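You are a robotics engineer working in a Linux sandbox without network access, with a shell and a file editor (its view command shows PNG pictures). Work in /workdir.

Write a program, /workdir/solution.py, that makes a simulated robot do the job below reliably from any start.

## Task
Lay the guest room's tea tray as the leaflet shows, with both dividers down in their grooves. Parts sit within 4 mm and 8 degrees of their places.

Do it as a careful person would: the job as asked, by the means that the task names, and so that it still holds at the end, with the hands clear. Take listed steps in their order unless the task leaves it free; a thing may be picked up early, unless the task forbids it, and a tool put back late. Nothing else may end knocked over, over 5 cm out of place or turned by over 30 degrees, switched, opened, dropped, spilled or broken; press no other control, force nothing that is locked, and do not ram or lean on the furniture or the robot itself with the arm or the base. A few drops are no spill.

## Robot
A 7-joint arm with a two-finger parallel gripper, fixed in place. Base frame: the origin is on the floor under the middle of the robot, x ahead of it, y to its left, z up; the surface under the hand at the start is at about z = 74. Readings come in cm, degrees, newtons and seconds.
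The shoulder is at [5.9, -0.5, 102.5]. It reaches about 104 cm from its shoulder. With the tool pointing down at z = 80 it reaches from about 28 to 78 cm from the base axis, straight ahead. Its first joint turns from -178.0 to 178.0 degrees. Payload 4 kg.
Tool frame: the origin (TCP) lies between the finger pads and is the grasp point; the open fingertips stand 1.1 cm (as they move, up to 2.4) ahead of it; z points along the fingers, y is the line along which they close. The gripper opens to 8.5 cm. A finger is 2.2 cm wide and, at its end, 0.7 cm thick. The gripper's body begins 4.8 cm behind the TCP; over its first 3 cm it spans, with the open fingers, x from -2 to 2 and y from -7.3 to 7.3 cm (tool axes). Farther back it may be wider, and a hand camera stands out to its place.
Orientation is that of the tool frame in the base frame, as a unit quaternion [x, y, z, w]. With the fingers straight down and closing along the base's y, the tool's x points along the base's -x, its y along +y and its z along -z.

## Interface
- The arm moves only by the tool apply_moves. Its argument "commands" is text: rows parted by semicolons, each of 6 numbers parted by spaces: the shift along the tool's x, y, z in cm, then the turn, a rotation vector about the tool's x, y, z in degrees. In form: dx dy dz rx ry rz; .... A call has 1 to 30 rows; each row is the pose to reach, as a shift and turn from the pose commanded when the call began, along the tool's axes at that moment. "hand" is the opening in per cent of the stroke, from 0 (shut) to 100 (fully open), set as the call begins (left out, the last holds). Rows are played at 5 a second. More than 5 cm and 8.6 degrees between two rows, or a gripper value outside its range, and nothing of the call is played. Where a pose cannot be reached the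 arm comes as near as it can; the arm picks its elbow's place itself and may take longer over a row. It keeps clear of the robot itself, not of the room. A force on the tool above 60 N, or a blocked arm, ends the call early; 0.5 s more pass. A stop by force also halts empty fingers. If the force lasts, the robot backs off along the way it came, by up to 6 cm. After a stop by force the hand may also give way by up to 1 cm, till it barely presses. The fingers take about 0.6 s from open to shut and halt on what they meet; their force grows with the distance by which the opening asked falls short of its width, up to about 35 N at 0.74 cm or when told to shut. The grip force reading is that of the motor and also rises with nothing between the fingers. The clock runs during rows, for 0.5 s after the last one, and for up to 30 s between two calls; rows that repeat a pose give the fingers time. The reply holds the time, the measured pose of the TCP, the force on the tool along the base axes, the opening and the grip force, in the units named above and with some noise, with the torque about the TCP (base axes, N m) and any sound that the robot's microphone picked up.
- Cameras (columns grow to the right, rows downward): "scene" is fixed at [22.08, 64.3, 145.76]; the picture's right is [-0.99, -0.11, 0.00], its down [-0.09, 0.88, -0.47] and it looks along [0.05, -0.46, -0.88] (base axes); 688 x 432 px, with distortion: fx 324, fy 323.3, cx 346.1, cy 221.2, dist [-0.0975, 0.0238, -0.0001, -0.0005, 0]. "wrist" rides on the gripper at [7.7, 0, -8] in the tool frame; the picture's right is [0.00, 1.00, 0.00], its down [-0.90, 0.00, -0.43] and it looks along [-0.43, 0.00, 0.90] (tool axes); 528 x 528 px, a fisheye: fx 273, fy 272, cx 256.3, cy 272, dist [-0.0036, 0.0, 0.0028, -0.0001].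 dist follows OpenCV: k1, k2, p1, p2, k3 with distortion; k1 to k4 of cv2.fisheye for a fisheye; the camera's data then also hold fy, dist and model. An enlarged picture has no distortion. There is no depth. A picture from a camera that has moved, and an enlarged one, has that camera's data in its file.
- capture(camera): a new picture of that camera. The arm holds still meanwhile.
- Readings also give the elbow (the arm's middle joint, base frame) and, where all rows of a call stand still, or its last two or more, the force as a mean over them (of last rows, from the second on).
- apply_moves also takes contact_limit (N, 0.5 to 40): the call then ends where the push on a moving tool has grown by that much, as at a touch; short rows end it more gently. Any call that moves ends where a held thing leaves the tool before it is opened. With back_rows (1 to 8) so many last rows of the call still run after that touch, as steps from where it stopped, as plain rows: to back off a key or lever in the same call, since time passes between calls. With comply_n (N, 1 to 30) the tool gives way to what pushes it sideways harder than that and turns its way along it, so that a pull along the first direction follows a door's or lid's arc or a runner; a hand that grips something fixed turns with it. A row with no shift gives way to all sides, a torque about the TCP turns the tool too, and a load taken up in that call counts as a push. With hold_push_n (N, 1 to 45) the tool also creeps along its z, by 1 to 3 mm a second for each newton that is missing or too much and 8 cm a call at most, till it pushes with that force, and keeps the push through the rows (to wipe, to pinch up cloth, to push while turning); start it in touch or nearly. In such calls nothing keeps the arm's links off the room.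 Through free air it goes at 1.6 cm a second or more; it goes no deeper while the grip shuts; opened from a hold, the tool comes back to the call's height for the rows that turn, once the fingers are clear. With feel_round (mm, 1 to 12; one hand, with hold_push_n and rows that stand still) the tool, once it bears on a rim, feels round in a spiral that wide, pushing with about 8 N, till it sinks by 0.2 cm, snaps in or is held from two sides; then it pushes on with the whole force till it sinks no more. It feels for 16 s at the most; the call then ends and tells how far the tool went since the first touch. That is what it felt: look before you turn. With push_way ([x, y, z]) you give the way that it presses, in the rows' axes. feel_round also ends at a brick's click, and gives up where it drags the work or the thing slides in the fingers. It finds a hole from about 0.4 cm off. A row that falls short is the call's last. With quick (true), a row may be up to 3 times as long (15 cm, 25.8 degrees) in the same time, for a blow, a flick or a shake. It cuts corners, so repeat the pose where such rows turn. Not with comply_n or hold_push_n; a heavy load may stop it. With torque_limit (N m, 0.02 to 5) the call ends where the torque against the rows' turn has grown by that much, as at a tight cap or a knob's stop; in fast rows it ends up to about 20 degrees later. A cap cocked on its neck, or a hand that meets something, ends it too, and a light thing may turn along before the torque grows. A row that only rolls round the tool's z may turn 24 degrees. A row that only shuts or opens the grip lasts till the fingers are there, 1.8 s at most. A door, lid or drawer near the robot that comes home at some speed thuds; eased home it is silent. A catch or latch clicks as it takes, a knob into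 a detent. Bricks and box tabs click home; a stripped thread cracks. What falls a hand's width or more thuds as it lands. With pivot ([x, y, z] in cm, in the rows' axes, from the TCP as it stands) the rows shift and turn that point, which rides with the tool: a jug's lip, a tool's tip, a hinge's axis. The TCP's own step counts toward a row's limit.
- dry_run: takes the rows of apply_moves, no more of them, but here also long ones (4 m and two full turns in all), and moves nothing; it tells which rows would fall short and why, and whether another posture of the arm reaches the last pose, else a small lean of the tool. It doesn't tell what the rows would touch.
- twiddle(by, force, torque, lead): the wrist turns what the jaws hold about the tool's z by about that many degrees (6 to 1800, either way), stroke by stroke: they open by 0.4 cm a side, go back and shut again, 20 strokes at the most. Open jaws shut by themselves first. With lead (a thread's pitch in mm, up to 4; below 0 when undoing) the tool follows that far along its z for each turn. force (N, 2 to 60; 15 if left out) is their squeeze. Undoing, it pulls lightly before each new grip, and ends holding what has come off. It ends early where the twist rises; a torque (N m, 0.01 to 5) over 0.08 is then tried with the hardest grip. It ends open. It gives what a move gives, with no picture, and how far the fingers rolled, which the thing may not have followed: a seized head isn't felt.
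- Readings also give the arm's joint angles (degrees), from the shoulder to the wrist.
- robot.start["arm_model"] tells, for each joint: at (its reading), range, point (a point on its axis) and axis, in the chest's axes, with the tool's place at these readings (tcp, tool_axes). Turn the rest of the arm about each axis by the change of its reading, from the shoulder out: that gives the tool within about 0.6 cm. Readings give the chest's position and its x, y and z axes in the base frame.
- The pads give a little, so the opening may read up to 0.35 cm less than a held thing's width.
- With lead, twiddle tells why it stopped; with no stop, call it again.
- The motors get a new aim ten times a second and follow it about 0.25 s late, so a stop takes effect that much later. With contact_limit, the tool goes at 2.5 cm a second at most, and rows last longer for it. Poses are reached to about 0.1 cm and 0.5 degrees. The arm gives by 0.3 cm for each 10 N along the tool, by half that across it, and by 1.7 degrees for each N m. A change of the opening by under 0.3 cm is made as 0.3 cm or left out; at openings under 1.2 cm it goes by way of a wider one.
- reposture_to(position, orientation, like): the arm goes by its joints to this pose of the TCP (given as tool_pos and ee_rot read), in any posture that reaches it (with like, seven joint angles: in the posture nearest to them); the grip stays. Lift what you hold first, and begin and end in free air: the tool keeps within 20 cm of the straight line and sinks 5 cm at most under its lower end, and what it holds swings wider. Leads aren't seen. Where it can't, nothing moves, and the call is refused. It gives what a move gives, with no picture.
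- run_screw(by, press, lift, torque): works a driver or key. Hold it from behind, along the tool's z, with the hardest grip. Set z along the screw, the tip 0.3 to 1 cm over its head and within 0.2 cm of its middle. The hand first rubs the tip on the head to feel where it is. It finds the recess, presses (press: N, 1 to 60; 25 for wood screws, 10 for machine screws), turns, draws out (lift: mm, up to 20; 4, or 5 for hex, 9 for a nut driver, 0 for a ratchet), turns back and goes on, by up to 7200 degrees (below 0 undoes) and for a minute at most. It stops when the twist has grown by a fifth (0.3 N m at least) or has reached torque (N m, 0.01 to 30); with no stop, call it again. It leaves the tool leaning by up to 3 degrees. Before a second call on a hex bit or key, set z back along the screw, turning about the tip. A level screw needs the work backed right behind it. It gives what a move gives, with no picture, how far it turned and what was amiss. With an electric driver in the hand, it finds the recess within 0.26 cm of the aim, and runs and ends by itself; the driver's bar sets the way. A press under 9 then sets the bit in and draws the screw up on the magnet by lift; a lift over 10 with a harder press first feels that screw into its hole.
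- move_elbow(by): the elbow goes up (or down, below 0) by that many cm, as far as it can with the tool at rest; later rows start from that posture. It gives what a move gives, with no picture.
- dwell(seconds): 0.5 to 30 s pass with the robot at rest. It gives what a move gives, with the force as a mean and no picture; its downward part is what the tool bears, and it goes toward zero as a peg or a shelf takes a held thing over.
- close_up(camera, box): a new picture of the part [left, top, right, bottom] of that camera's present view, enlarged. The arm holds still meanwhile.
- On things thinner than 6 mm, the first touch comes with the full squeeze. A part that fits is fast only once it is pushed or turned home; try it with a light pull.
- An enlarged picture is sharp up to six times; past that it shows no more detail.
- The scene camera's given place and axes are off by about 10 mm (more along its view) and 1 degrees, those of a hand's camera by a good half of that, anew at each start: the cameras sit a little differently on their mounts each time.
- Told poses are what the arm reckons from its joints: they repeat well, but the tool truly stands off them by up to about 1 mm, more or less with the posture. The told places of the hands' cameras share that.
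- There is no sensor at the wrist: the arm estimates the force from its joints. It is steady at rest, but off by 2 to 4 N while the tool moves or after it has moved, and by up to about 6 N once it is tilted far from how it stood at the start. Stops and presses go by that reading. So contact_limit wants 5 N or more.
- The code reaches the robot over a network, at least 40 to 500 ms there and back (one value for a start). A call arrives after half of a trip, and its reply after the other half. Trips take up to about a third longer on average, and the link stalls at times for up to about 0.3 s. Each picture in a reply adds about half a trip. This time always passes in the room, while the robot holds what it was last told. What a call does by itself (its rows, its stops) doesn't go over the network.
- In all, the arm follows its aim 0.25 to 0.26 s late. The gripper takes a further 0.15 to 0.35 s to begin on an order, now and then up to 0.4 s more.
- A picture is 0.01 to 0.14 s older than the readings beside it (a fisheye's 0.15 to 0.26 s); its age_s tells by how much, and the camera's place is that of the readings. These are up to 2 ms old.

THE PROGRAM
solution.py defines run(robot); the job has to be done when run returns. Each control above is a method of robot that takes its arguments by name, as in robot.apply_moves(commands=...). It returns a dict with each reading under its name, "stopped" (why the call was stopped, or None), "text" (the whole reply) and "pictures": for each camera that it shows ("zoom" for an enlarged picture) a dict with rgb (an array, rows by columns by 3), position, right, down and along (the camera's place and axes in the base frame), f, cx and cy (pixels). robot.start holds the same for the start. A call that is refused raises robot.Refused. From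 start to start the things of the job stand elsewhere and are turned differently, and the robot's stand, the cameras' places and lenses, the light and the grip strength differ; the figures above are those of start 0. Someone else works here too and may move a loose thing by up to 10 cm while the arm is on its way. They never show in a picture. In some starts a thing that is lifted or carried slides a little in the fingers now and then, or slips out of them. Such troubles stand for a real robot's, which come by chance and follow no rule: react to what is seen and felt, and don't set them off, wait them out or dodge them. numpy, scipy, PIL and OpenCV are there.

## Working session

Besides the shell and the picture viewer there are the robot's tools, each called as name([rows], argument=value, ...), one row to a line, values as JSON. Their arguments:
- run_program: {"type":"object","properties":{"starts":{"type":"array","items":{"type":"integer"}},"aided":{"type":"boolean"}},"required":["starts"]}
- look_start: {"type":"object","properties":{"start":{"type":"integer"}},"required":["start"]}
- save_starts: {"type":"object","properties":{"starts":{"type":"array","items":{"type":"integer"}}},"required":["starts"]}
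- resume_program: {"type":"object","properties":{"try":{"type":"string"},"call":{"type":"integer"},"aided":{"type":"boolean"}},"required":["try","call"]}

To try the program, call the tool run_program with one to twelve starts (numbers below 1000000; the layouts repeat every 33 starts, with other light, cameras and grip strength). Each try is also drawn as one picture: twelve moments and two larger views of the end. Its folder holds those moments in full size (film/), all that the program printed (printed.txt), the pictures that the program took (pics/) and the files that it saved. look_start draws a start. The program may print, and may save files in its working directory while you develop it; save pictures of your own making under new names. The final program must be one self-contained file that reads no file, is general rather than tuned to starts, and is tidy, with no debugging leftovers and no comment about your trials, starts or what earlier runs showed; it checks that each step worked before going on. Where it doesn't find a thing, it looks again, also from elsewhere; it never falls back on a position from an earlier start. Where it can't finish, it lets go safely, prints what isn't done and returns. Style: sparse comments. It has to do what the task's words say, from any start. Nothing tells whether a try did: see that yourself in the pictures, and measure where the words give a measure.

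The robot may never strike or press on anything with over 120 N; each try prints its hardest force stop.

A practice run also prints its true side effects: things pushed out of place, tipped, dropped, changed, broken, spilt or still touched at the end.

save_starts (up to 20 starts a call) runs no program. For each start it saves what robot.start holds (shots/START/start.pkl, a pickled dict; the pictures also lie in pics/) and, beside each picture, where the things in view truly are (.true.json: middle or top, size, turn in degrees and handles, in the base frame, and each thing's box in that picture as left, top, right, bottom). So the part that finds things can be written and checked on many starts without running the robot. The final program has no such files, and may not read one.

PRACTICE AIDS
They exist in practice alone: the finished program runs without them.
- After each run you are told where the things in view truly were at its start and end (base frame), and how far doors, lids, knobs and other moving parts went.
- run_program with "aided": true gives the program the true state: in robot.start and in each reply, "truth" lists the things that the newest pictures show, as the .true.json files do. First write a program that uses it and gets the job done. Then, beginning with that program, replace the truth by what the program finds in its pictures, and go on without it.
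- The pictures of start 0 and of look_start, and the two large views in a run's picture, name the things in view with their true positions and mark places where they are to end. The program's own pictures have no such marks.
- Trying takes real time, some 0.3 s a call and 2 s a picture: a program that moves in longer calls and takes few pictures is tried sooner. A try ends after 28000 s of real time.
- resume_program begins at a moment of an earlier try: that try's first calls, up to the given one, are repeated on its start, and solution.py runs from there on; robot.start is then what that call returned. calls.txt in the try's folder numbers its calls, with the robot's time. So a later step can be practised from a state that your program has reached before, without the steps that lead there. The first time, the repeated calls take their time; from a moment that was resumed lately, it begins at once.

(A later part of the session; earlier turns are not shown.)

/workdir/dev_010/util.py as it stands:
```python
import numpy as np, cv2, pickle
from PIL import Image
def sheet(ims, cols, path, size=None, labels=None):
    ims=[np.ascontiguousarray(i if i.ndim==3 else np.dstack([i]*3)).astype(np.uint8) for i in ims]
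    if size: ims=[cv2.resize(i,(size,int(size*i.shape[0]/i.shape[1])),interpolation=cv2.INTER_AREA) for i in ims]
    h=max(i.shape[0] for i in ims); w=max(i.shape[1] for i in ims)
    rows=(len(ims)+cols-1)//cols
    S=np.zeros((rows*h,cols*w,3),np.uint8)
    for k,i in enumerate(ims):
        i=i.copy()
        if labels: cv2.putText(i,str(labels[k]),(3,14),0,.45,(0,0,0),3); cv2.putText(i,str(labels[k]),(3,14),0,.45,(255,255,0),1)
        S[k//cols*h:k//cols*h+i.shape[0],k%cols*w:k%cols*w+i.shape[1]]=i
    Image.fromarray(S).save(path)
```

```bash
cd /workdir; cat dev/p5_*.py
```

```text
# ---------------------------------------------------------------- what is known of the room

TABLE = 74.
TOP = TABLE + Board.size[2]
TRAY_SHAPE, BOARD, RACK, DIVIDER, POT, BISCUIT, CUP = Tray(), Board(), Rack(), Divider(), Pot(), Biscuit(), Cup()
TEA, COFFEE, SUGAR = Carton('tea carton', GREEN), Carton('coffee carton', BROWN), Carton('sugar carton', YELLOW)


def resting(shape, R, point, floor):
    return pose([*point[:2], floor - (shape.hull @ R[2]).min()], R)


class Slot:
    """A part's place in the tray's frame. Depth is how far it sinks below the rim around it."""

    def __init__(self, name, shape, x, y, floor, rim, heading=0):
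        self.name, self.shape, self.depth = name, shape, rim - floor
        self.pose = resting(shape, rot('z', heading), (x, y), floor)

    def holds(self, T):
        off = T[:3, 3] - self.pose[:3, 3]
        return norm(off[:2]) < .26 and abs(off[2]) < .33 and offset(self.shape, T, self.pose)[1] < 4.5


# In the leaflet's order.
SLOTS = [Slot('left divider', DIVIDER, -2.6, 5.8, 2, 5), Slot('right divider', DIVIDER, 2.6, 5.8, 2, 5),
         Slot('tea carton', TEA, -5.2, 5.8, 2, 7), Slot('coffee carton', COFFEE, 0, 5.8, 2, 7),
         Slot('sugar carton', SUGAR, 5.2, 5.8, 2, 7),
         Slot('left milk pot', POT, -12.4, 5.8, .8, 1.5), Slot('right milk pot', POT, 12.4, 5.8, .8, 1.5),
         Slot('left biscuit carton', BISCUIT, -2.4, -5, 1, 1.5, 90),
         Slot('right biscuit carton', BISCUIT, 2.4, -5, 1, 1.5, 90),
         Slot('left cup', CUP, -9.8, -4.8, 1.1, 1.5, 180), Slot('right cup', CUP, 9.8, -4.8, 1.1, 1.5)]


class Part:
    """Its pose is None while it is held or lost; it was last seen at last_seen.

    Views are the close pictures of it as it lies, missed the directions from which a grasp has failed.
    """

    def __init__(self, shape):
        self.shape, self.pose, self.last_seen, self.slot = shape, None, None, None
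        self.views, self.missed = [], []

    def lose(self, point=None):
        self.last_seen = self.pose[:3, 3] if point is None else point
        self.pose, self.slot, self.views = None, None, []


class Room:
    def __init__(self):
        self.tray = self.board = self.rack = None
        self.parts = [Part(slot.shape) for slot in SLOTS]

    def floors(self):
        floors = [Solid((0, 0, TABLE - 5), (400, 400, 10))]
        for shape, T in ((BOARD, self.board), (TRAY_SHAPE, self.tray), (RACK, self.rack)):
            floors += placed(shape.solids[:2], T) if T is not None else []
        return floors

    def part_solids(self, but=None):
        return [s for p in self.parts if p is not but and p.pose is not None for s in placed(p.shape.solids, p.pose)]

    def things(self, but=None):
        """What stands up from the floors. The space behind the board is left to the leaflet."""
        if self.board is None:
            return []
        leaflet = Solid((-4, 0, 0), (50, 10, 32)).at(pose((0, 31, 10.5), rot('x', -30)))
        return placed(TRAY_SHAPE.solids[2:], self.tray) + [leaflet.at(self.board)] + self.part_solids(but)

    def hiding(self, point, but=None):
        return near(self.floors()[2:] + placed(TRAY_SHAPE.solids[2:], self.tray) + self.part_solids(but), point, 13)

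    def floors_at(self, point, doubt=1.2):
        """The heights on which a thing at about this point may lie."""
        around = np.vstack([NONE, doubt * circle(1, 1)]) + point * [1, 1, 0]
        tops = [(s.pose[2, 3] + s.half[2], s) for s in self.floors()]
        return set(np.max([np.where(s.distance(around + top * UP) < .01, top, 0) for top, s in tops], 0))

    def goal(self, slot):
        return self.tray @ slot.pose

    def seats(self):
        """Where a divider can stand."""
        rack = [self.rack @ pose((x, 0, 3.1)) for x in (-1.8, 1.8)] if self.rack is not None else []
        return rack + [self.goal(slot) for slot in SLOTS if slot.shape is DIVIDER]

    def twins(self, shape):
        """The solids of the known things that have this shape's colour."""
        known = [(RACK, self.rack)] + [(part.shape, part.pose) for part in self.parts]
        return [s for other, T in known if T is not None and other.colour == shape.colour for s in placed(other.solids, T)]

    def on_tray(self, part):
        return (np.abs(apply(inv(self.tray), part.pose[:3, 3])) < np.array(TRAY_SHAPE.size) / 2)[:2].all()

    def loose(self, shape):
        return [p for p in self.parts if p.shape is shape and p.slot is None and p.pose is not None]

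    def missing(self):
        return [slot for slot in SLOTS if all(part.slot is not slot for part in self.parts)]

    def free_spots(self, shoulder, but):
        """The emptiest places on the board that are easy to reach."""
        spots = apply(self.board, grid(spread(-33, 33, 2), spread(-11, 11, 2), [1.]))
        room = np.min([solid.distance(spots) for solid in self.floors()[2:] + self.things(but)], 0)
        score = np.minimum(room, 11) - .12 * np.abs(norm((spots - shoulder)[:, :2]) - 52)
        return peaks(np.where(room > 5, score + 10, 0), spots, 2, 20)


class Eyes:
    """Finds the tray and the parts with the hand's camera, and keeps the room up to date."""

    def __init__(self, arm, room, planner):
        self.arm, self.room, self.planner = arm, room, planner
        self.refuted = []

    def view(self, centre, side, height, radius, ahead=1., lean=0):
        """Looks at a point from above, with the camera turned by side from straight outward."""
        for lean in range(lean, 50, 4):
            R = rot('z', self.arm.bearing(centre)) @ rot('y', -lean) @ rot('z', side) @ DOWN
            goal = pose(centre - R @ [ahead, 0, height], R)
            if self.arm.reaches(goal, REACH - 2):
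                break
        self.arm.follow(self.planner.route(goal))
        return self.look(centre, radius)

    def look(self, centre, radius):
        view = self.arm.look(centre, radius)
        if self.room.board is None:
            view.balance()
        else:
            points = apply(self.room.board, grid(spread(-38, 38, 1.5), spread(-16, 16, 1.5), [0.]))
            view.balance(points[view.shows(points, self.room.floors()[2:] + self.room.things())])
        return view

    def sides(self):
        """Two sides to look from, the nearer first."""
        first = 90 if self.arm.reading['joint angles'][6] > 0 else -90
        return first, -first

    def spot_tray(self, view, centre):
        for hint in tray_hints(view, centre):
            start = sweep([view], TRAY_SHAPE, pose(hint), 360, [])[0][1]
            T = fit_pose([view], TRAY_SHAPE, start, (), (1.5, 1.2, 1, .7, .5, .4), (2, 2, 2, .1, .1, 5))
            if edge_support([view], TRAY_SHAPE, T)[0] > .45:
                return pose([*T[:2, 3], TOP], rot('z', turn_of(T[:3, :3])[2]))
        return None

    def tray_guesses(self):
        here = self.arm.pose[:3, 3] * [1, 1, 0] + TOP * UP
        yield self.spot_tray(self.look(apply(self.arm.pose, (4, 0, 30)), 45), here)
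        for swing in (0, 30, -30, 60, -60, 90, -90):
            centre = self.arm.shoulder * [1, 1, 0] + rot('z', self.arm.bearing(here) + swing) @ [52, 0, TOP]
            yield self.spot_tray(self.view(centre, 90, 36, 36, 6), centre)

    def set_up(self):
        """Finds the tray, calibrates the camera on it, and finds the board, the rack and the parts."""
        room = self.room
        for guess in self.tray_guesses():
            if guess is None:
                continue
            views = [self.view(apply(guess, UP), side, height, 15, ahead, lean) for side, height, ahead, lean
                     in ((135, 24, 5, 0), (45, 15, 3, 0), (0, 24, 5, 20), (-45, 20, 7, 0), (-135, 16, 4, 0))]
            mount, tray = calibrate(views, TRAY_SHAPE, guess)
            if edge_support(views, TRAY_SHAPE, tray)[0] > .5:
                break
        else:
            raise Trouble('the tray was not found')
        self.arm.mount, room.tray, room.board = mount, tray, tray @ pose((0, -2.5, 0))
        wide = self.overview(-90)
        self.arm.mount, room.tray = calibrate(views + wide, TRAY_SHAPE, tray)
        room.board = fit_pose(wide, BOARD, room.board, room.floors()[2:], (3, 2, 1.2, .7, .4), (3, 3, .01, .01, .01, 3))
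        self.search_all(wide)

    def overview(self, side):
        centres = list(apply(self.room.board, [(x, 0, 2) for x in (-31, 0, 31)]))
        if norm(centres[0] - self.arm.pose[:3, 3]) > norm(centres[2] - self.arm.pose[:3, 3]):
            centres.reverse()
        return [self.view(centre, side, 27, 22, 2) for centre in centres]

    def lost(self):
        return [part for part in self.room.parts if part.pose is None]

    def search_all(self, views):
        """Searches the whole board, from more sides while something is missing."""
        centre = self.room.board[:3, 3]
        for side in (None, 90, 0):
            if side is not None:
                views = views + self.overview(side)
            if self.room.rack is None:
                self.room.rack = self.search(RACK, views, centre, 45)
            for part in self.lost():
                part.pose = self.search(part.shape, views, centre, 54)
            if not self.lost():
                break

    def find_lost(self, needed):
        """Looks for newly lost parts where they were last seen, then everywhere; so too for a needed shape."""
        fresh = [part for part in self.lost() if part.last_seen is not None]
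        for part in fresh:
            centre, part.last_seen, first = np.array([*part.last_seen[:2], TOP]), None, self.sides()[0]
            views = [self.view(centre + 2 * UP, side, 21, 17, -1) for side in (1.3 * first, 0, -1.3 * first)]
            self.follow_tray(views)
            if part.shape is DIVIDER:
                self.follow_rack(views, centre)
            part.pose = self.search(part.shape, views, centre, 17)
            part.views = views if part.pose is not None else []
        if any(part.pose is None for part in fresh) or not self.room.loose(needed):
            views = self.overview(-90)
            self.follow_tray(views)
            self.search_all(views)

    def likely(self, points):
        """How likely a part that is looked for lies at each point."""
        points = points * [1, 1, 0] + (TOP + .5) * UP
        floors = self.room.floors()
        weight = np.clip(1 - floors[1].distance(points) / 20, 0, 1)
        for solid in floors[2:]:
            weight *= np.where(solid.distance(points) < 1.5, .5, 1)
        for solid in self.room.part_solids():
            weight *= solid.distance(points * [1, 1, 0] + solid.pose[2, 3] * UP) > .5
        return weight

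    def search(self, shape, views, centre, radius):
        """The pose of a thing of this shape that is not yet accounted for, or None."""
        best, found = .8, None
        for showing, T in self.guesses(shape, views, centre, radius):
            hiding = self.room.hiding(T[:3, 3])
            T = self.settle(shape, showing, T, hiding)
            score = self.credit(shape, showing, T, hiding)
            if score > best:
                best, found = score, true_to_handle(showing, shape, T, hiding)
            elif best > 1.14:
                break
        return found

    def credit(self, shape, views, T, hiding):
        """How well the views bear out a pose; nothing where a thing could not lie so."""
        room = self.room
        edges, colours = edge_support(views, shape, T, hiding)[0], colour_support(views, shape, T, hiding)
        if edges < .5 or colours < .25 or clearance(T[None, :3, 3], room.part_solids()) < .3:
            return 0
        hull = apply(T, shape.hull)
        if clearance(hull, room.floors() + room.things()) > .9 or clearance(hull, room.floors()[:4]) < -.9:
            return 0
        mimics_rack = shape is DIVIDER and abs(T[2, 0]) > .9 and clearance(T[None, :3, 3], room.twins(shape)) < .8
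        refuted = any(other is shape and np.dot(offset(shape, T, wrong), (12, 1)) < 15 for other, wrong in self.refuted)
        return edges + .5 * min(colours, .7) - .3 * (mimics_rack or refuted)

    def guesses(self, shape, views, centre, radius):
        """Poses that are worth a closer look, the likeliest first, each with the views that show it."""
        room = self.room
        for lift, seat in itertools.product((0, .7, 1.4, 2.1, 2.8), room.seats() if shape is DIVIDER else ()):
            yield views, raised(seat, lift)
        places = hints(views, shape, centre, radius, self.likely, room.twins(shape))
        places = [(hint, [view for view in views if view.shows(hint[None])[0]]) for hint in places]
        for (R, span), (hint, showing) in itertools.product(shape.rests, places):
            for floor in room.floors_at(hint, 2) if showing else ():
                for _, T in sweep(showing, shape, resting(shape, R, hint, floor), span, room.hiding(hint)):
                    yield showing, T
        for hint, showing in places[:3] if shape is not RACK else ():
            if len(showing) > 1:
                middle = np.array([*hint[:2], TOP + 5])
                for T in tumble(showing, shape, middle, room.floors()[:2] + room.hiding(middle), room.twins(shape)):
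                    yield showing, T

    def settle(self, shape, views, start, hiding):
        """Fits a thing that lies about. Where it sits in a seat or lies level, it is set exactly so."""
        T = fit_pose(views, shape, start, hiding, (.6, .5, .4, .3, .2, .15), (1, 1, .4, 7, 7, 10))
        starts = [(resting(shape, nudged(T, np.r_[NONE, np.degrees(np.cross(T[:3, :3] @ R[2], UP))])[:3, :3], T[:3, 3], floor),
                   (1, 1, .01, .01, .01, 10))
                  for R in shape.levels for floor in self.room.floors_at(T[:3, 3], .8) if T[2, :3] @ R[2] > .99]
        if shape is DIVIDER:
            starts += [(seat @ pose(R=R), (.05, .05, .02, .2, .2, .3)) for seat in self.room.seats() for R in shape.alike]
        best = edge_support(views, shape, T, hiding)[0] - .05, T
        for level, spreads in starts:
            if norm(level[:3, 3] - T[:3, 3]) < 1.1 and norm(turn_of(level[:3, :3] @ T[:3, :3].T)) < 9:
                level = fit_pose(views, shape, level, hiding, (.4, .3, .2, .15), spreads)
                best = max(best, (edge_support(views, shape, level, hiding)[0], level), key=lambda fit: fit[0])
        return best[1]

    def refit(self, part, view, keep=True):
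        """Renews a part's pose with one more view. The part is lost where that view does not confirm it."""
        hiding = self.room.hiding(part.pose[:3, 3], part)
        views = part.views + [view]
        T = true_to_handle(views, part.shape, self.settle(part.shape, views, part.pose, hiding), hiding)
        support, count = edge_support([view], part.shape, T, hiding)
        if support < .5 * count / (count + 5):
            self.refuted.append((part.shape, part.pose))
            part.lose()
        else:
            part.pose, part.views = T, (part.views + [view] * keep)[-4:]
        return part.pose is not None

    def check_around(self, wanted):
        """Makes sure that the wanted part, the loose parts near it and the tray still lie where they were."""
        view = self.view(wanted.pose[:3, 3], self.sides()[0], 21, 17)
        self.follow_tray([view])
        lost = self.lost()
        for part in self.room.parts:
            if part.pose is not None and part.slot is None:
                points = apply(part.pose, part.shape.hull)
                if view.shows(points, self.room.hiding(part.pose[:3, 3], part)).mean() > .75:
                    self.refit(part, view, part is wanted)
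        if self.lost() != lost:
            raise Trouble('something has been moved')

    def follow_rack(self, views, centre):
        """Finds the rack again if the views show that it is no longer where it was."""
        room, before = self.room, self.room.rack
        if before is not None and any(view.shows(before[None, :3, 3])[0] for view in views):
            if colour_support(views, RACK, before, room.part_solids()) < .55:
                room.rack = None
                found = self.search(RACK, views, centre, 17)
                room.rack = before if found is None else found

    def tray_in(self, views, hiding=(), reaches=(.4, .3, .2, .15)):
        """The tray's pose as these views show it, or None where they show that it is not there."""
        hiding = self.room.part_solids() + list(hiding)
        T = fit_pose(views, TRAY_SHAPE, self.room.tray, hiding, reaches, (.3, .3, .01, .01, .01, .4))
        support, count = edge_support(views, TRAY_SHAPE, T, hiding)
        return self.room.tray if count < 25 else T if support > .35 else None

    def follow_tray(self, views):
        """Finds the tray again if the views show that it was moved; the parts on it went along."""
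        room = self.room
        tray = self.tray_in(views, reaches=(.8, .5, .3, .2))
        if tray is not None and norm(tray[:3, 3] - room.tray[:3, 3]) < .45:
            return
        views = [self.view(apply(room.tray, UP), side, 28, 26, 3) for side in self.sides()]
        guesses = (self.spot_tray(view, room.tray[:3, 3]) for view in views)
        guess = next((guess for guess in guesses if guess is not None), room.tray)
        tray = fit_pose(views, TRAY_SHAPE, guess, (), (.8, .5, .3, .2), (1, 1, .01, .01, .01, 3))
        if edge_support(views, TRAY_SHAPE, tray)[0] < .35:
            raise Trouble('the tray was not found again')
        for part in room.parts:
            if part.slot is not None:
                part.pose = tray @ inv(room.tray) @ part.pose
        room.tray = tray

    def inspect(self, part, slot):
        """Measures a part against its slot from two sides, and counts it as laid where it sits well."""
        room, shape, goal = self.room, part.shape, self.room.goal(slot)
        side = np.clip(self.arm.twist(self.arm.pose), -100, 100)
        views = [self.view(goal[:3, 3], s, 14, 8, -2.5) for s in (side, side - np.copysign(110, side))]
        hiding = room.hiding(goal[:3, 3], part)
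        fits = [fit_pose(views, shape, start, hiding, (.5, .4, .3, .2, .15, .1), (.3, .3, .3, 5, 5, 5))
                for start in (part.pose, goal)]
        support, T = max(((edge_support(views, shape, T, hiding)[0], T) for T in fits), key=lambda fit: fit[0])
        part.pose = true_to_handle(views, shape, T, hiding)
        tray = self.tray_in(views)
        if support > .55 and tray is not None and slot.holds(inv(tray) @ part.pose):
            part.slot = slot
        elif support > .7:
            part.slot, part.views = None, views
        else:
            part.lose()

    def review(self):
        """Looks over the laid tray, and inspects again whatever does not seem to sit as it did."""
        room = self.room
        views = [self.view(apply(room.tray, (x, 0, 4)), side, 19, 13) for x, side in ((-7, 70), (0, 0), (7, -70))]
        self.follow_tray(views)
        tray = self.tray_in(views)
        for part in room.parts:
            if part.slot is not None:
                hiding = room.hiding(part.pose[:3, 3], part)
                T = fit_pose(views, part.shape, part.pose, hiding, (.4, .3, .2, .15), (.3, .3, .05, 1, 1, 5))
                if tray is None or edge_support(views, part.shape, T, hiding)[0] < .45 or not part.slot.holds(inv(tray) @ T):
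                    self.inspect(part, part.slot)
```

```bash
cd /workdir; cat dev/p6_*.py
```

```text
# ---------------------------------------------------------------- planning grasps and routes

GAP, TIGHT_GAP = .9, .45
STEEPEST = 62
# How far a part may slide down in the fingers on its way without touching anything.
SAG = 2.4

Transfer = collections.namedtuple('Transfer', 'cost grasp gap goal', defaults=[np.inf, None, None, None])


class Grasp:
    """The tool's pose in a part's frame."""

    def __init__(self, shape, hold, y, z):
        x = np.cross(y, z)
        self.shape, self.width, self.cost = shape, hold.width, hold.cost
        self.pose = pose(hold.point + hold.aside * x + (hold.bite - tip_ahead(hold.width)) * z, np.stack([x, y, z], 1))

    def opening(self, gap):
        return round(min(self.width + 2 * gap, OPEN), 1)

    def tips(self):
        """Points on the ends of the fingers, in the part's frame."""
        across = np.outer((-1, 1), self.width / 2 + np.array([.3, .75])).ravel()
        return apply(self.pose, grid((-1.1, 0, 1.1), across, [tip_ahead(self.width)]))

    def fits(self):
        return clearance(apply(self.pose, hand_points(self.opening(TIGHT_GAP))), self.shape.solids) > .25


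@functools.lru_cache(None)
def grasps(shape):
    return [Grasp(shape, hold, y, z) for hold in shape.holds for y in (hold.axis, -hold.axis)
            for z in turn(np.outer(np.arange(0, 360, 7.5), hold.axis)) @ (-UP if abs(hold.axis[2]) < .5 else ALONG)]


def fall(tips, limit, solids):
    """How far above their goal the fingertips have to stop to stay clear; inf if that is over the limit."""
    return next((height for height in spread(0, limit, .05) if clearance(tips + height * UP, solids) > .22), np.inf)


class Planner:
    def __init__(self, arm, room):
        self.arm, self.room = arm, room

    def cost_at(self, T, grasp, gap, floors, things):
        """How awkward it is to take or leave a part with the tool at this pose; inf where it cannot be done."""
        arm, twist = self.arm, abs(self.arm.twist(T))
        if twist > 150 or not (arm.reaches(T) and arm.reaches(raised(T, grasp.shape.rise + 1))):
            return np.inf
        opened = hand_points(grasp.opening(gap))
        points = apply(T, np.vstack([opened, hand_points(grasp.width)]))
        above = clearance(points, floors)
        if above < .03 or clearance(points, things) < .15:
            return np.inf
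        room = clearance(np.vstack([apply(backed(T, back), opened) for back in (1, 4.5, 8)]), things)
        return np.inf if room < .25 else 40 * max(1.2 - room, 0) + 100 * max(.2 - above, 0) + .2 * max(twist - 100, 0)

    def transfer(self, part, start, goals):
        """The easiest way to bring a part from a pose to one of the goals."""
        shape, options = part.shape, grasps(part.shape)
        floors, things = self.room.floors(), self.room.things(part)
        ways, tips = np.array([grasp.pose[:3, 2] for grasp in options]), np.array([grasp.tips for grasp in options])
        known = {}

        def rough_costs(T, among, sink):
            leans = np.degrees(np.arccos(np.clip(-ways @ T[2, :3], -1, 1)))
            ok = among & (leans < STEEPEST)
            for solid in near(floors + things, T[:3, 3], 7):
                ok[ok] = solid.distance(apply(raised(T, sink), tips[ok])).min(1) > .03
            return np.where(ok, .5 * leans + .01 * leans ** 2, np.inf)

        def cost_at(T, grasp, gap):
            key = (T.round(2) + 0).tobytes(), grasp.width, gap
            if key not in known:
                known[key] = self.cost_at(T, grasp, gap, floors, near(things, T[:3, 3], 35))
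            return known[key]

        costs = rough_costs(start, True, 0) + [grasp.cost for grasp in options]
        costs = costs + [rough_costs(goal, costs < np.inf, shape.sink) for goal in goals]
        best = Transfer()
        for g, k in zip(*np.unravel_index(costs.argsort(None), costs.shape)):
            if costs[g, k] >= best.cost:
                break
            grasp, first, last = options[k], start @ options[k].pose, goals[g] @ options[k].pose
            cost, gap = min((cost_at(first, grasp, GAP), GAP), (cost_at(first, grasp, TIGHT_GAP) + 12, TIGHT_GAP))
            cost += costs[g, k] + 70 * sum(norm(ways[k] - way) < .2 for way in part.missed)
            if cost < best.cost and grasp.fits:
                height = fall(apply(goals[g], tips[k]), shape.sink, near(floors + things, last[:3, 3], 7))
                if height < np.inf:
                    cost += cost_at(raised(last, height), grasp, TIGHT_GAP)
                    cost += .04 * abs(self.arm.twist(last) - self.arm.twist(first))
                    best = Transfer(cost, grasp, gap, goals[g]) if cost < best.cost else best
        return best

    def into(self, part, start, slot):
        return self.transfer(part, start, [self.room.goal(slot) @ pose(R=R) for R in part.shape.alike])

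    def stopover(self, part, slot):
        """A transfer to a free spot from where the part is easier to lay."""
        shape, best = part.shape, Transfer()
        spots = self.room.free_spots(self.arm.shoulder, part)
        for R, span in shape.rests:
            for spot, heading in itertools.product(spots, range(0, span, 45)):
                T = resting(shape, rot('z', heading) @ R, spot, TOP)
                first = self.transfer(part, part.pose, [T @ pose(R=alike) for alike in shape.alike])
                if first.cost < best.cost:
                    cost = first.cost + self.rest_of_way(part, T, slot)
                    best = first._replace(cost=cost) if cost < best.cost else best
            if best.cost < 350:
                break
        return best

    def rest_of_way(self, part, T, slot):
        """What it costs to lay a part from a free spot, at once or after it has been set upright there."""
        cost = self.into(part, T, slot).cost
        if cost == np.inf and T[2, :3] @ part.shape.rests[0][0][2] < .9:
            upright = [resting(part.shape, rot('z', a) @ part.shape.rests[0][0], T[:3, 3], TOP) for a in range(0, 360, 60)]
            cost = 200 + self.transfer(part, T, upright).cost
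        return min(cost, 900)

    def route(self, goal, load=None):
        """Poses that lead to the goal: a load goes low over what is known, the empty hand over everything."""
        arm = self.arm
        points, solids = hand_points(round(arm.opening, 1)), self.room.floors() + self.room.things()
        if load is None:
            solids = [Solid(TOP * UP, (400, 400, 18.6))] + [s for s in solids if s.pose[2, 3] + s.half[2] > TOP + 9]
        pace, margin = 4.4 if load is None else 2.2, 1.1
        poses = [arm.pose] + arm.way_to(goal, pace)

        def moving(T):
            return apply(T, points) if load is None else np.vstack([apply(T, points), apply(T, load) - (SAG - margin) * UP])

        def height(T):
            around = near(solids, T[:3, 3], 25)
            lifts = (lift for lift in np.arange(0, 20, .4) if clearance(moving(arm.eased(raised(T, lift))), around) > margin)
            return T[2, 3] + next(lifts, 20)

        heights = np.array([height(T) for T in poses])
        apart = np.abs(np.subtract.outer(range(len(poses)), range(len(poses))))
        heights = (heights - (.7 * pace) * np.maximum(apart - 1, 0)).max(1)
        free = min(heights[0] - poses[0][2, 3], 6)
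        return ([raised(poses[0], free)] * int(free > .1 and arm.reaches(raised(poses[0], free)))
                + [arm.eased(raised(T, z - T[2, 3])) for T, z in zip(poses, heights)] + [goal])
```

```bash
cd /workdir; cat dev/p7_*.py; cat dev/dbg.py
```

```text
# ---------------------------------------------------------------- the job

TRIES_A_SLOT, TRIES_IN_ALL = 7, 34


class Hands:
    """Picks parts up and sets them down. While one is held, in_hand is its pose in the tool's frame."""

    def __init__(self, arm, room, planner, eyes):
        self.arm, self.room, self.planner, self.eyes = arm, room, planner, eyes
        self.part = self.grasp = self.in_hand = self.origin = None

    def hover(self, part, grasp, gap):
        """Looks at the part from just over its grasp. Gives whether that grasp still suits."""
        arm, before = self.arm, part.pose
        arm.grip(grasp.opening(gap))
        above = part.pose @ backed(grasp.pose, 5.5)
        arm.move(self.planner.route(arm.eased(backed(above, 5))) + [above])
        if not self.eyes.refit(part, self.eyes.look(part.pose[:3, 3], 7)):
            raise Trouble(f'the {part.shape.name} is no longer there')
        shift, angle = offset(part.shape, part.pose, before)
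        cost = self.planner.cost_at(part.pose @ grasp.pose, grasp, gap, self.room.floors(), self.room.things(part))
        return shift < .8 and angle < 10 and cost < np.inf

    def pick(self, part, grasp, gap):
        arm, goal = self.arm, part.pose @ grasp.pose
        arm.move([backed(goal, 4.5)])
        arm.follow([goal], .5, contact_limit=7)
        arrived = norm(arm.pose[:3, 3] - goal[:3, 3]) < .5
        for squeeze in (.3, .6, .9):
            if arrived and arm.reading['gripper_force'] < part.shape.force:
                arm.grip(grasp.width - squeeze)
        if not arm.squeezes or abs(arm.opening - grasp.width) > .7:
            arm.grip(grasp.opening(gap))
            part.missed.append(grasp.pose[:3, 2])
            part.lose()
            raise Trouble(f'the {part.shape.name} was not caught')
        self.in_hand = inv(arm.pose) @ part.pose
        self.in_hand[1, 3] = inv(grasp.pose)[1, 3]
        self.part, self.grasp, self.origin, part.missed = part, grasp, part.pose, []
        part.lose()

    def carry(self, poses, pace, **options):
        stopped = self.arm.follow(poses, pace, **options)
        if not self.arm.squeezes:
            part, self.part = self.part, None
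            part.lose(apply(self.arm.pose @ self.in_hand, NONE))
            self.arm.grip(self.grasp.opening(TIGHT_GAP))
            raise Trouble(f'the {part.shape.name} slipped out')
        return stopped

    def bring(self, goal):
        """Carries the part to a pose in free air."""
        tool = goal @ inv(self.in_hand)
        route = self.planner.route(tool, apply(self.in_hand, self.part.shape.hull))
        if self.carry(route, 2.3) or norm(self.arm.pose[:3, 3] - tool[:3, 3]) > .6:
            raise Trouble('the arm stopped short with its load')

    def look_in_hand(self):
        """Measures how the part sits in the fingers, where it may have slid or swung. Gives the view."""
        shape, tool = self.part.shape, self.arm.pose
        view = self.eyes.look(apply(tool @ self.in_hand, -UP), 7.5)
        hiding, best = self.room.hiding(tool[:3, 3]), (0, None)
        pads = pose((tip_ahead(self.grasp.width) - 1) * UP)
        spreads = (.6, .2, .6, 3, 8, 4) if self.grasp.width > 1 else (.05, .05, .2, .4, 1, .4)
        for swing, slide in itertools.product((0, 10, -10, 22, -22), (0, .7, 1.4, 2.1, 2.8)):
            start = raised(tool @ pads @ pose(R=rot('y', swing)) @ inv(pads) @ self.in_hand, -slide)
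            T = fit_pose([view], shape, start, hiding, (.6, .5, .4, .3, .2, .15, .1), spreads, tool[:3, :3])
            support = edge_support([view], shape, T, hiding)[0] - .04 * bool(swing or slide)
            best = max(best, (support, T), key=lambda fit: fit[0])
            if best[0] > .8:
                break
        if best[0] < .4:
            raise Trouble(f'the {shape.name} cannot be made out in the fingers')
        self.in_hand = inv(tool) @ best[1]
        return view

    def line_up(self, goal, height, in_tray):
        """Holds the part right over its goal, as the camera sees both. Gives the goal as it was seen."""
        seen = goal
        for _ in range(4):
            view = self.look_in_hand()
            held = self.arm.pose @ self.in_hand
            if in_tray:
                tray = self.eyes.tray_in([view], placed(self.part.shape.solids, held))
                if tray is None:
                    raise Trouble('the tray is not where it was')
                seen = tray @ inv(self.room.tray) @ goal
            if self.part.shape.is_round:
                seen = seen @ pose(R=rot('z', turn_of(seen[:3, :3].T @ held[:3, :3])[2]))
            shift, angle = offset(self.part.shape, held, raised(seen, height))
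            self.carry([raised(seen, height) @ inv(self.in_hand)], .6)
            if shift < .35 and angle < 3:
                break
        return seen

    def lower(self, goal):
        """Lowers the part till it stands or the fingers near a rim. Gives how much of that way was left."""
        tool, shape = goal @ inv(self.in_hand), self.part.shape
        around = near(self.room.floors() + self.room.things(), tool[:3, 3], 7)
        height = min(fall(apply(tool @ inv(self.grasp.pose), self.grasp.tips), shape.sink, around), shape.sink)
        if not self.carry([raised(tool, height + .5)], .35, contact_limit=6):
            self.carry([raised(tool, height - .08)], .12, contact_limit=6)
        return self.arm.pose[2, 3] - tool[2, 3] - height

    def release(self):
        arm, part = self.arm, self.part
        part.pose, self.part = arm.pose @ self.in_hand, None
        arm.grip(self.grasp.opening(TIGHT_GAP))
        self.withdraw()

    def withdraw(self):
        arm = self.arm
        arm.follow([backed(arm.pose, 4), arm.eased(backed(arm.pose, 8))], 1.5)

    def put(self, goal, depth, in_tray):
        """Sets the part down at a goal that lies depth below the rim around it. Gives whether it went in."""
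        height = SAG + depth + .1
        self.bring(raised(goal, height))
        for aside in (0, 0, .2, -.2):
            seen = self.line_up(goal, height, in_tray)
            if self.lower(seen @ pose(aside * ACROSS)) < np.clip(.6 * depth, .3, .5) or not in_tray:
                self.release()
                return True
            self.carry([raised(seen, height) @ inv(self.in_hand)], 1)
        return False

    def let_go(self):
        """Ends whatever the hand was doing: a held part is set down where it came from."""
        if self.part is None:
            return self.withdraw()
        with contextlib.suppress(Trouble):
            return self.put(self.origin, self.part.shape.rise - SAG, False)
        if self.part is not None:
            self.arm.follow([raised(self.arm.pose, -15)], .25, contact_limit=6)
            self.release()


class Job:
    def __init__(self, robot):
        self.arm, self.room = Arm(robot), Room()
        self.planner = Planner(self.arm, self.room)
        self.eyes = Eyes(self.arm, self.room, self.planner)
        self.hands = Hands(self.arm, self.room, self.planner, self.eyes)

    def part_for(self, slot):
        """A loose part that is in the way on the tray, or else the one that makes for the shortest ways."""
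        room = self.room
        parts = room.loose(slot.shape)
        slots = [slot] + [s for s in room.missing() if s.shape is slot.shape and s is not slot]
        if not parts:
            raise Trouble(f'no {slot.shape.name} was found')
        return min(itertools.permutations(parts), key=lambda order: (not room.on_tray(order[0]), sum(
            norm(p.pose[:3, 3] - room.goal(s)[:3, 3]) ** .9 for p, s in zip(order, slots))))[0]

    def lay(self, slot):
        """Brings a part to the slot, or else to where it can be taken better."""
        eyes, hands, planner = self.eyes, self.hands, self.planner
        eyes.find_lost(slot.shape)
        part = self.part_for(slot)
        if slot.holds(inv(self.room.tray) @ part.pose):
            eyes.inspect(part, slot)
            if part.slot is slot or part.pose is None:
                return
        eyes.check_around(part)
        for _ in range(3):
            plan = planner.into(part, part.pose, slot)
            direct = plan.grasp is not None
            if not direct:
                plan = planner.stopover(part, slot)
            if plan.grasp is None:
                part.lose()
                raise Trouble(f'the {part.shape.name} cannot be taken where it lies')
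            if hands.hover(part, plan.grasp, plan.gap):
                break
        else:
            raise Trouble(f'the pictures disagree on the {part.shape.name}')
        hands.pick(part, plan.grasp, plan.gap)
        if not hands.put(plan.goal, slot.depth if direct else 0, direct):
            hands.let_go()
            eyes.review()
            raise Trouble(f'the {part.shape.name} does not go down')
        if direct:
            eyes.inspect(part, slot)

    def do(self):
        self.eyes.set_up()
        tries, reviewed = collections.Counter(), False
        while sum(tries.values()) < TRIES_IN_ALL:
            slot = next((slot for slot in self.room.missing() if tries[slot] < TRIES_A_SLOT), None)
            if slot is None and reviewed:
                break
            tries[slot] += 1
            try:
                self.lay(slot) if slot else self.eyes.review()
                reviewed = slot is None
            except Trouble as trouble:
                print(f'{slot.name if slot else "last look"}: {trouble}')
                self.hands.let_go()


def run(robot):
    job = Job(robot)
    try:
        job.do()
    except Trouble as trouble:
        print(trouble)
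    missing = job.room.missing()
    print('Not done: ' + ', '.join(slot.name for slot in missing) if missing else 'The tray is laid.')


import pickle as _pk, time as _tm, traceback as _tb
_run = run
_CAP = 800
class _Over(BaseException): pass
class _Rec:
    def __init__(s, robot):
        s.r = robot; s.start = robot.start; s.Refused = robot.Refused; s.log = [('start', {}, robot.start)]
    def __getattr__(s, name):
        def f(**kw):
            if _state['job'] and _state['job'].arm.reading['time'] > _CAP: raise _Over()
            r = getattr(s.r, name)(**kw)
            q = dict(r); q['pictures'] = {k: dict(p, rgb=cv2.imencode('.png', p['rgb'], [cv2.IMWRITE_PNG_COMPRESSION, 1])[1]) for k, p in r['pictures'].items()}
            s.log.append((name, kw, q))
            if r.get('stopped'): _p('   STOP', r['stopped'][:60], r.get('ft_force'), r.get('gripper_force'), r.get('opening'))
            if 'heard' in r.get('text', ''): _p('   SOUND', [l for l in r['text'].split(chr(10)) if 'heard' in l])
            return r
        return f
_state = {'job': None, 'rec': None, 'lines': []}
def _p(*a):
    j = _state['job']
    _state['lines'].append('%3d %5.0f ' % (len(_state['rec'].log) - 1, j.arm.reading['time'] if j else 0) + ' '.join(str(x) for x in a))
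def _f(T, ref=None):
    if T is None: return None
    if ref is not None: T = inv(ref) @ T
    return '[%.2f %.2f %.2f | %.1f %.1f %.1f]' % (*T[:3, 3], *Rotation.from_matrix(T[:3, :3]).as_euler('xyz', degrees=True))
def _wrap(cls, name, after):
    old = getattr(cls, name)
    def new(self, *a, **k):
        t = _tm.process_time(); r = old(self, *a, **k); after(self, r, _tm.process_time() - t, *a); return r
    setattr(cls, name, new)
_es = edge_support
def edge_support(views, shape, T, solids=()):
    r = _es(views, shape, T, solids); _state.setdefault('all', {})[T.tobytes()] = _state[shape.name] = '%.2f/%d' % r; _state['last'] = _state['last ' + shape.name] = (views, shape, T, solids); return r
def _sup(T): return None if T is None else _state['all'].get(T.tobytes())
_wrap(Job, '__init__', lambda s, r, t, *a: _state.update(job=s))
_wrap(Eyes, 'set_up', lambda s, r, t: _p('setup', _f(s.room.tray), 'mount', _f(s.arm.mount), 'board', _f(s.room.board, s.room.tray), 'rack', _f(s.room.rack, s.room.tray)))
_wrap(Eyes, 'search', lambda s, r, t, sh, *a: _p(' search', sh.name, _f(r, s.room.tray), r is not None and '%.2f %.2f' % (_es(a[0], sh, r, s.room.hiding(r[:3, 3]))[0], colour_support(a[0], sh, r, s.room.hiding(r[:3, 3]))), '%.1fs' % t))
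_wrap(Eyes, 'refit', lambda s, r, t, p, v, k=None: (k is None or not r) and _p(' refit', p.shape.name, _f(p.pose, s.room.tray), _state[p.shape.name]))
_wrap(Eyes, 'tray_in', lambda s, r, t, *a: _state.update(traymsg='tray %s %s' % (_f(r, s.room.tray), _state['tray'])) or (r is None and _p(_state['traymsg'])))
_wrap(Eyes, 'inspect', lambda s, r, t, p, sl: _p(' INSPECT', sl.name, 'OK' if p.slot else 'BAD', _f(p.pose, s.room.goal(sl)), _sup(p.pose) or _state[p.shape.name], _state['traymsg']))
def _plan(s, r, t, p, *a):
    if r[1] is None: return _p(' plan none %.1fs' % t)
    A, B = p.pose @ r[1].pose, r[3] @ r[1].pose
    _p(' plan', p.shape.name, 'cost %.0f/%.0f w %.1f gap %.2f' % (r[0], r[1].cost, r[1].width, r[2]), 'lean %.0f %.0f twist %.0f %.0f' % (angle_between(A[:3, 2], -UP), angle_between(B[:3, 2], -UP), s.arm.twist(A), s.arm.twist(B)), 'to', _f(r[3], s.room.tray), '%.1fs' % t)
_wrap(Planner, 'into', lambda s, r, t, p, st, sl: st is p.pose and _plan(s, r, t, p))
_wrap(Planner, 'stopover', _plan)
_wrap(Hands, 'pick', lambda s, r, t, *a: _p(' picked open', s.arm.opening, 'force', s.arm.reading['gripper_force'], 'inhand', _f(s.grasp.pose @ s.in_hand)))
_wrap(Hands, 'look_in_hand', lambda s, r, t: _p(' inhand', _f(s.grasp.pose @ s.in_hand), '%.2f' % _es([r], s.part.shape, s.arm.pose @ s.in_hand, s.room.hiding(s.arm.pose[:3, 3]))[0], 'F', s.arm.reading['gripper_force'], '%.1fs' % t))
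_wrap(Eyes, 'search', lambda s, r, t, sh, *a: _state.setdefault('found', []).append((len(_state['rec'].log) - 1, sh.name, r)))
_wrap(Hands, 'line_up', lambda s, r, t, g, h, i: _p(' lined', _f(s.arm.pose @ s.in_hand, raised(r, h)), _state.get('traymsg')))
_wrap(Hands, 'lower', lambda s, r, t, g, *a: _p(' lowered %.2f' % r, _f(s.arm.pose @ s.in_hand, g), s.arm.reading['ft_force']))
_wrap(Eyes, 'review', lambda s, r, t: _p('review', _state['traymsg']))
_print = print
def print(*a): _p('***', *a)
def run(robot):
    rec = _state['rec'] = _Rec(robot); _state['lines'].clear()
    try: _run(rec)
    except _Over: _p('*** time cap')
    except Exception: _p(_tb.format_exc())
    if type(robot).__name__ != 'Replay':
        _pk.dump(rec.log, open('log.pkl', 'wb')); open('trace.txt', 'w').write('\n'.join(_state['lines']) + '\n')
        _print('\n'.join(l for l in _state['lines'] if '***' in l or 'Traceback' in l or 'BAD' in l)[-700:])
```

```bash
cd /workdir; cat /tmp/t11.py; echo ------; cat /tmp/t12.py; echo ------; cat dev/gather.py; echo ------; cat dev/offline.py; echo -----; cat /tmp/ed.py; echo ----; cat /tmp/gr.py; echo ---; cat /tmp/calls.py; ls runs | tail -30; ls dev
```

```text
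import sys; sys.path.insert(0,'/workdir/dev')
from offline import *
SH={s.name:s for s in (DIVIDER,POT,BISCUIT,CUP,TEA,COFFEE,SUGAR)}
def est(view,shape,tool,prior,width,hiding,sp):
    across=tool[:3,1]; down=unit(across[2]*across-UP)
    joint=pose(apply(tool,(tip_ahead(width)-1)*UP),np.stack([np.cross(across,down),across,down],1))
    best=(0,None)
    for swing,slide in itertools.product((0,10,-10,22,-22),(0,.7,1.4,2.1,2.8)):
        start=joint@pose(slide*UP,rot('y',swing))@inv(joint)@tool@prior
        T=fit_pose([view],shape,start,hiding,(.6,.5,.4,.3,.2,.15,.1),sp,joint)
        s=edge_support([view],shape,T,hiding)[0]-.04*bool(swing or slide)
        best=max(best,(s,T),key=lambda f:f[0])
        if best[0]>.8: break
    return best
for run in sys.argv[1:]:
    g=Log(run); M=pickle.load(open(f'/workdir/runs/{run}/moments.pkl','rb')); print('==',run); fresh=True
    for d in M:
        if d['kind']=='inspect':
            fresh=True
            if d['post'] is not None: print('      insp',fmt(d['post'],d['goal']))
            continue
        if 'post' not in d: continue
        v=g.view(d['k']); sh=SH[d['name']]; H=[Solid(p[:3,3],2*h,r,p[:3,:3]) for p,h,r in d['hiding']]; tool=d['tool']
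        rel=lambda T: fmt(pose((inv(tool)@T)[:3,3]-d['prior'][:3,3],(inv(tool)@T)[:3,:3]@d['prior'][:3,:3].T))
        s,T=est(v,sh,tool,d['prior'],d['width'],H,(.002,.2,.6,.05,8,4 if sh is CUP else .05))
        print(d['k'],d['name'][:7],'w',d['width'],'prior %.2f'%edge_support([v],sh,tool@d['prior'],H)[0],'| free',rel(tool@d['post']),'%.2f'%edge_support([v],sh,tool@d['post'],H)[0],'| con',rel(T),'%.2f'%s)
------
import sys; sys.path.insert(0,'/workdir/dev')
from offline import *
SH={s.name:s for s in (DIVIDER,POT,BISCUIT,CUP,TEA,COFFEE,SUGAR)}
for run in sys.argv[1:]:
    g=Log(run); M=pickle.load(open(f'/workdir/runs/{run}/moments.pkl','rb')); print('==',run); out=[]
    for d in M:
        if d['kind']!='inspect' or d['post'] is None: continue
        vs=[v for i,v in g.views(d['k0'],d['k1'])]; sh=SH[d['name']]; H=[Solid(p[:3,3],2*h,r,p[:3,:3]) for p,h,r in d['hiding']]
        G=min((d['goal']@pose(R=R) for R in sh.alike),key=lambda G:norm(turn_of(G[:3,:3]@d['post'][:3,:3].T)))
        T=fit_pose(vs,sh,G,H,(.5,.4,.3,.2,.15,.1),(.3,.3,.002,.02,.02,5))
        a,b=edge_support(vs,sh,d['post'],H),edge_support(vs,sh,T,H)
        out.append('%s %.2f'%(d['name'][:3],b[0]-a[0]))
        if not d['ok'] or b[0]<a[0]-.04 or a[1]<60: print(d['slot'],d['ok'],'free',fmt(d['post'],G),'%.2f/%d'%a,'level',fmt(T,G),'%.2f'%b[0])
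    print(*out)
------
import sys,pickle; sys.path.insert(0,'/workdir/dev')
from replay import *
for run in sys.argv[1:]:
    g={'__name__':'sol'}; exec(compile(open(f'/workdir/runs/{run}/solution.py').read(),'sol','exec'),g)
    rp=Replay(run); out=[]
    raw=lambda S:[(s.pose,s.half,s.rounding) for s in S]
    H=g['Hands']; old=H.look_in_hand
    def lih(s,old=old):
        d=dict(kind='hand',k=rp.k+1,name=s.part.shape.name,prior=s.in_hand.copy(),grasp=s.grasp.pose,width=s.grasp.width,tool=s.arm.pose,hiding=raw(s.room.hiding(s.arm.pose[:3,3]))); out.append(d)
        v=old(s); d['post']=s.in_hand.copy(); return v
    H.look_in_hand=lih
    E=g['Eyes']; oi=E.inspect
    def ins(s,part,slot,oi=oi):
        d=dict(kind='inspect',k0=rp.k+1,name=part.shape.name,slot=slot.name,prior=part.pose.copy(),goal=s.room.goal(slot),hiding=raw(s.room.hiding(s.room.goal(slot)[:3,3],part)))
        oi(s,part,slot); d.update(k1=rp.k,post=part.pose,ok=part.slot is not None); out.append(d)
    E.inspect=ins
    try: g['run'](rp)
    except End: pass
    pickle.dump(out,open(f'/workdir/runs/{run}/moments.pkl','wb')); print(run,len(out),rp.k)
------
import re,time
from lib import *
def parse(s):
    v=[float(x) for x in s.replace('|',' ').split()]; return pose(v[:3],Rotation.from_euler('xyz',v[3:],degrees=True).as_matrix())
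def fmt(T,ref=None):
    if T is None: return None
    if ref is not None: T=inv(ref)@T
    return '[%.2f %.2f %.2f | %.1f %.1f %.1f]'%(*T[:3,3],*Rotation.from_matrix(T[:3,:3]).as_euler('xyz',degrees=True))
class Log:
    def __init__(s,run):
        s.L=pickle.load(open(f'/workdir/runs/{run}/log.pkl','rb')); s.tr=open(f'/workdir/runs/{run}/trace.txt').read().split('\n')
        class R: start=s.L[0][2]
        s.job=j=Job(R); l=[l for l in s.tr if 'setup' in l][0]; P=[parse(x) for x in re.findall(r'\[(.*?)\]',l)]
        s.room=r=j.room; r.tray=P[0]; j.arm.mount=P[1]; r.board=P[0]@P[2]; r.rack=P[0]@P[3]
        for l in s.tr:
            if 'setup' in l: break
            if 'search' in l and '[' in l and 'rack' not in l:
                p=next(p for p in r.parts if p.pose is None and p.shape.name in l); p.pose=r.tray@parse(re.findall(r'\[(.*?)\]',l)[0])
    def views(s,a,b): return [(i,s.view(i)) for i in range(a,b+1) if s.L[i][0]=='close_up']
    def view(s,i):
        arm=s.job.arm; arm.reading=[r for n,k,r in s.L[:i] if 'tool_pos' in r][-1]
        class Rb:
            def close_up(self,**k):
                r=s.L[i][2]; return dict(r,pictures={k:dict(p,rgb=cv2.imdecode(p['rgb'],1)) for k,p in r['pictures'].items()})
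        arm.robot=Rb(); return s.job.eyes.look(arm.pose[:3,3]+[0,0,-20],10)
-----
def sub(f,a,b,n=1):
    f='/workdir/dev/'+[x for x in __import__('os').listdir('/workdir/dev') if x.startswith(f) and x.endswith('.py')][0]
    s=open(f).read(); assert s.count(a)==n,(f,a,s.count(a)); open(f,'w').write(s.replace(a,b))
----
import sys,pickle,glob
for run in sys.argv[1:]:
    try: L=pickle.load(open(f'/workdir/runs/{run}/log.pkl','rb'))
    except Exception: continue
    tr=open(f'/workdir/runs/{run}/trace.txt').read().split('\n')
    name=''
    for l in tr:
        if ' plan ' in l and 'cost' in l: name=l.split()[3]
        if 'picked' in l and name=='biscuit':
            i=int(l.split()[0]); out=[]
            for k in range(i-3,min(i+14,len(L))):
                n,kw,r=L[k]
                if n=='apply_moves':
                    out.append(('[ask %.2f] '%(kw['hand']*.085) if 'hand' in kw else '')+'%.2f/%.1f'%(r['opening'],r['gripper_force']))
                    if 'hand' in kw and k>i: break
            print(run,i,' '.join(out))
---
import sys,pickle
run,a,b=sys.argv[1],int(sys.argv[2]),int(sys.argv[3])
L=pickle.load(open(f'/workdir/runs/{run}/log.pkl','rb'))
for k in range(a,b+1):
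    n,kw,r=L[k]
    if n=='apply_moves':
        rows=kw['commands'].split(';'); print(k,'t%.1f'%r['time'],len(rows),'rows',{x:y for x,y in kw.items() if x!='commands'},r['tool_pos'],'F',r['ft_force'],'open',r['opening'],r['gripper_force'],(r['stopped'] or '')[:90], [l for l in r['text'].split('\n') if 'sound' in l or 'heard' in l] or '')
    else: print(k,n)
008_start0
008_start1
008_start10
008_start12
008_start13
008_start2
008_start3
008_start4
008_start6
009_start0
009_start1
009_start10
009_start12
009_start2
009_start3
009_start4
009_start5
009_start6
009_start7
009_start8
009_start9
010_start12
010_start13
010_start2
010_start4
010_start5
010_start6
010_start7
010_start8
010_start9
base.py
build.sh
cal_all.py
data.py
dbg.py
e1.py
e2.py
e3.py
e4.py
fit0.py
gather.py
lib.py
offline.py
old
p1_geometry.py
p2_shapes.py
p3_vision.py
p4_arm.py
p5_room.py
p6_plan.py
p7_task.py
pics.py
replay.py
util.py
x1.py
```

```bash
cd /workdir; python3 /tmp/gr.py $(ls runs | grep -E '^0(0[6-9]|10)_'); grep -n -i -B3 -A12 'crack' runs/010_start6/trace.txt | head -60; cat dev/lib.py dev/replay.py
```

```text
import os
_d=os.path.dirname(os.path.abspath(__file__))
for _f in sorted(f for f in os.listdir(_d) if f[0]=='p' and f[1].isdigit()):
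    exec(compile(open(os.path.join(_d,_f)).read(),_f,'exec'))
from util import *
def overlay(v,items,solids=()):
    im=v.image.astype(np.uint8).copy()
    for sh,T in items:
        P,n,pol=visible_edges(v,sh,T,solids)
        for q in v.project(apply(T,P)): cv2.circle(im,tuple(int(a) for a in np.round(q*4)),4,(255,0,255),-1,cv2.LINE_AA,2)
    return im
import sys,pickle,cv2,numpy as np,os
sys.path.insert(0,'/workdir/dev')
class End(BaseException): pass
class Replay:
    class Refused(Exception): pass
    def __init__(s,run,until=10**9):
        s.log=pickle.load(open(f'/workdir/runs/{run}/log.pkl','rb')); s.start=s.log[0][2]; s.k=0; s.until=until
    def __getattr__(s,name):
        def f(**kw):
            s.k+=1
            if s.k>=len(s.log) or s.k>s.until: raise End()
            n,a,r=s.log[s.k]
            if n!=name: print('DIVERGED at',s.k,n,name); raise End()
            return dict(r,pictures={k:dict(p,rgb=cv2.imdecode(p['rgb'],1)) for k,p in r['pictures'].items()})
        return f
def replay(run,until=10**9,src=None):
    g={'__name__':'sol'}; exec(compile(open(src or f'/workdir/runs/{run}/solution.py').read(),'sol','exec'),g)
    try: g['run'](Replay(run,until))
    except End: pass
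    return g
def overlay(g,v,items,solids=(),gamma=.7):
    im=(255*(v.image/255)**gamma).astype(np.uint8).copy()
    for sh,T in items:
        P,n,pol=g['visible_edges'](v,sh,T,solids)
        if len(P)<1: continue
        f,c=g['find_edges'](v,g['apply'](T,P),n,pol,.25); q=v.project(g['apply'](T,P))
        ok=np.clip(c/.06-.3,0,1)*np.exp(-(np.linalg.norm(f-q,axis=1)/v.scale(T[:3,3])/(.08+1.2/v.scale(T[:3,3])))**2)
        for a,o in zip(q,ok): cv2.circle(im,tuple(int(x) for x in np.round(a*4)),6,(0,255,0) if o>.5 else (255,0,255),-1,cv2.LINE_AA,2)
    return imTraceback (most recent call last):
  File "/tmp/gr.py", line 5, in <module>
    tr=open(f'/workdir/runs/{run}/trace.txt').read().split('\n')
       ~~~~^^^^^^^^^^^^^^^^^^^^^^^^^^^^^^^^^^
FileNotFoundError: [Errno 2] No such file or directory: '/workdir/runs/006_start0/trace.txt'
```

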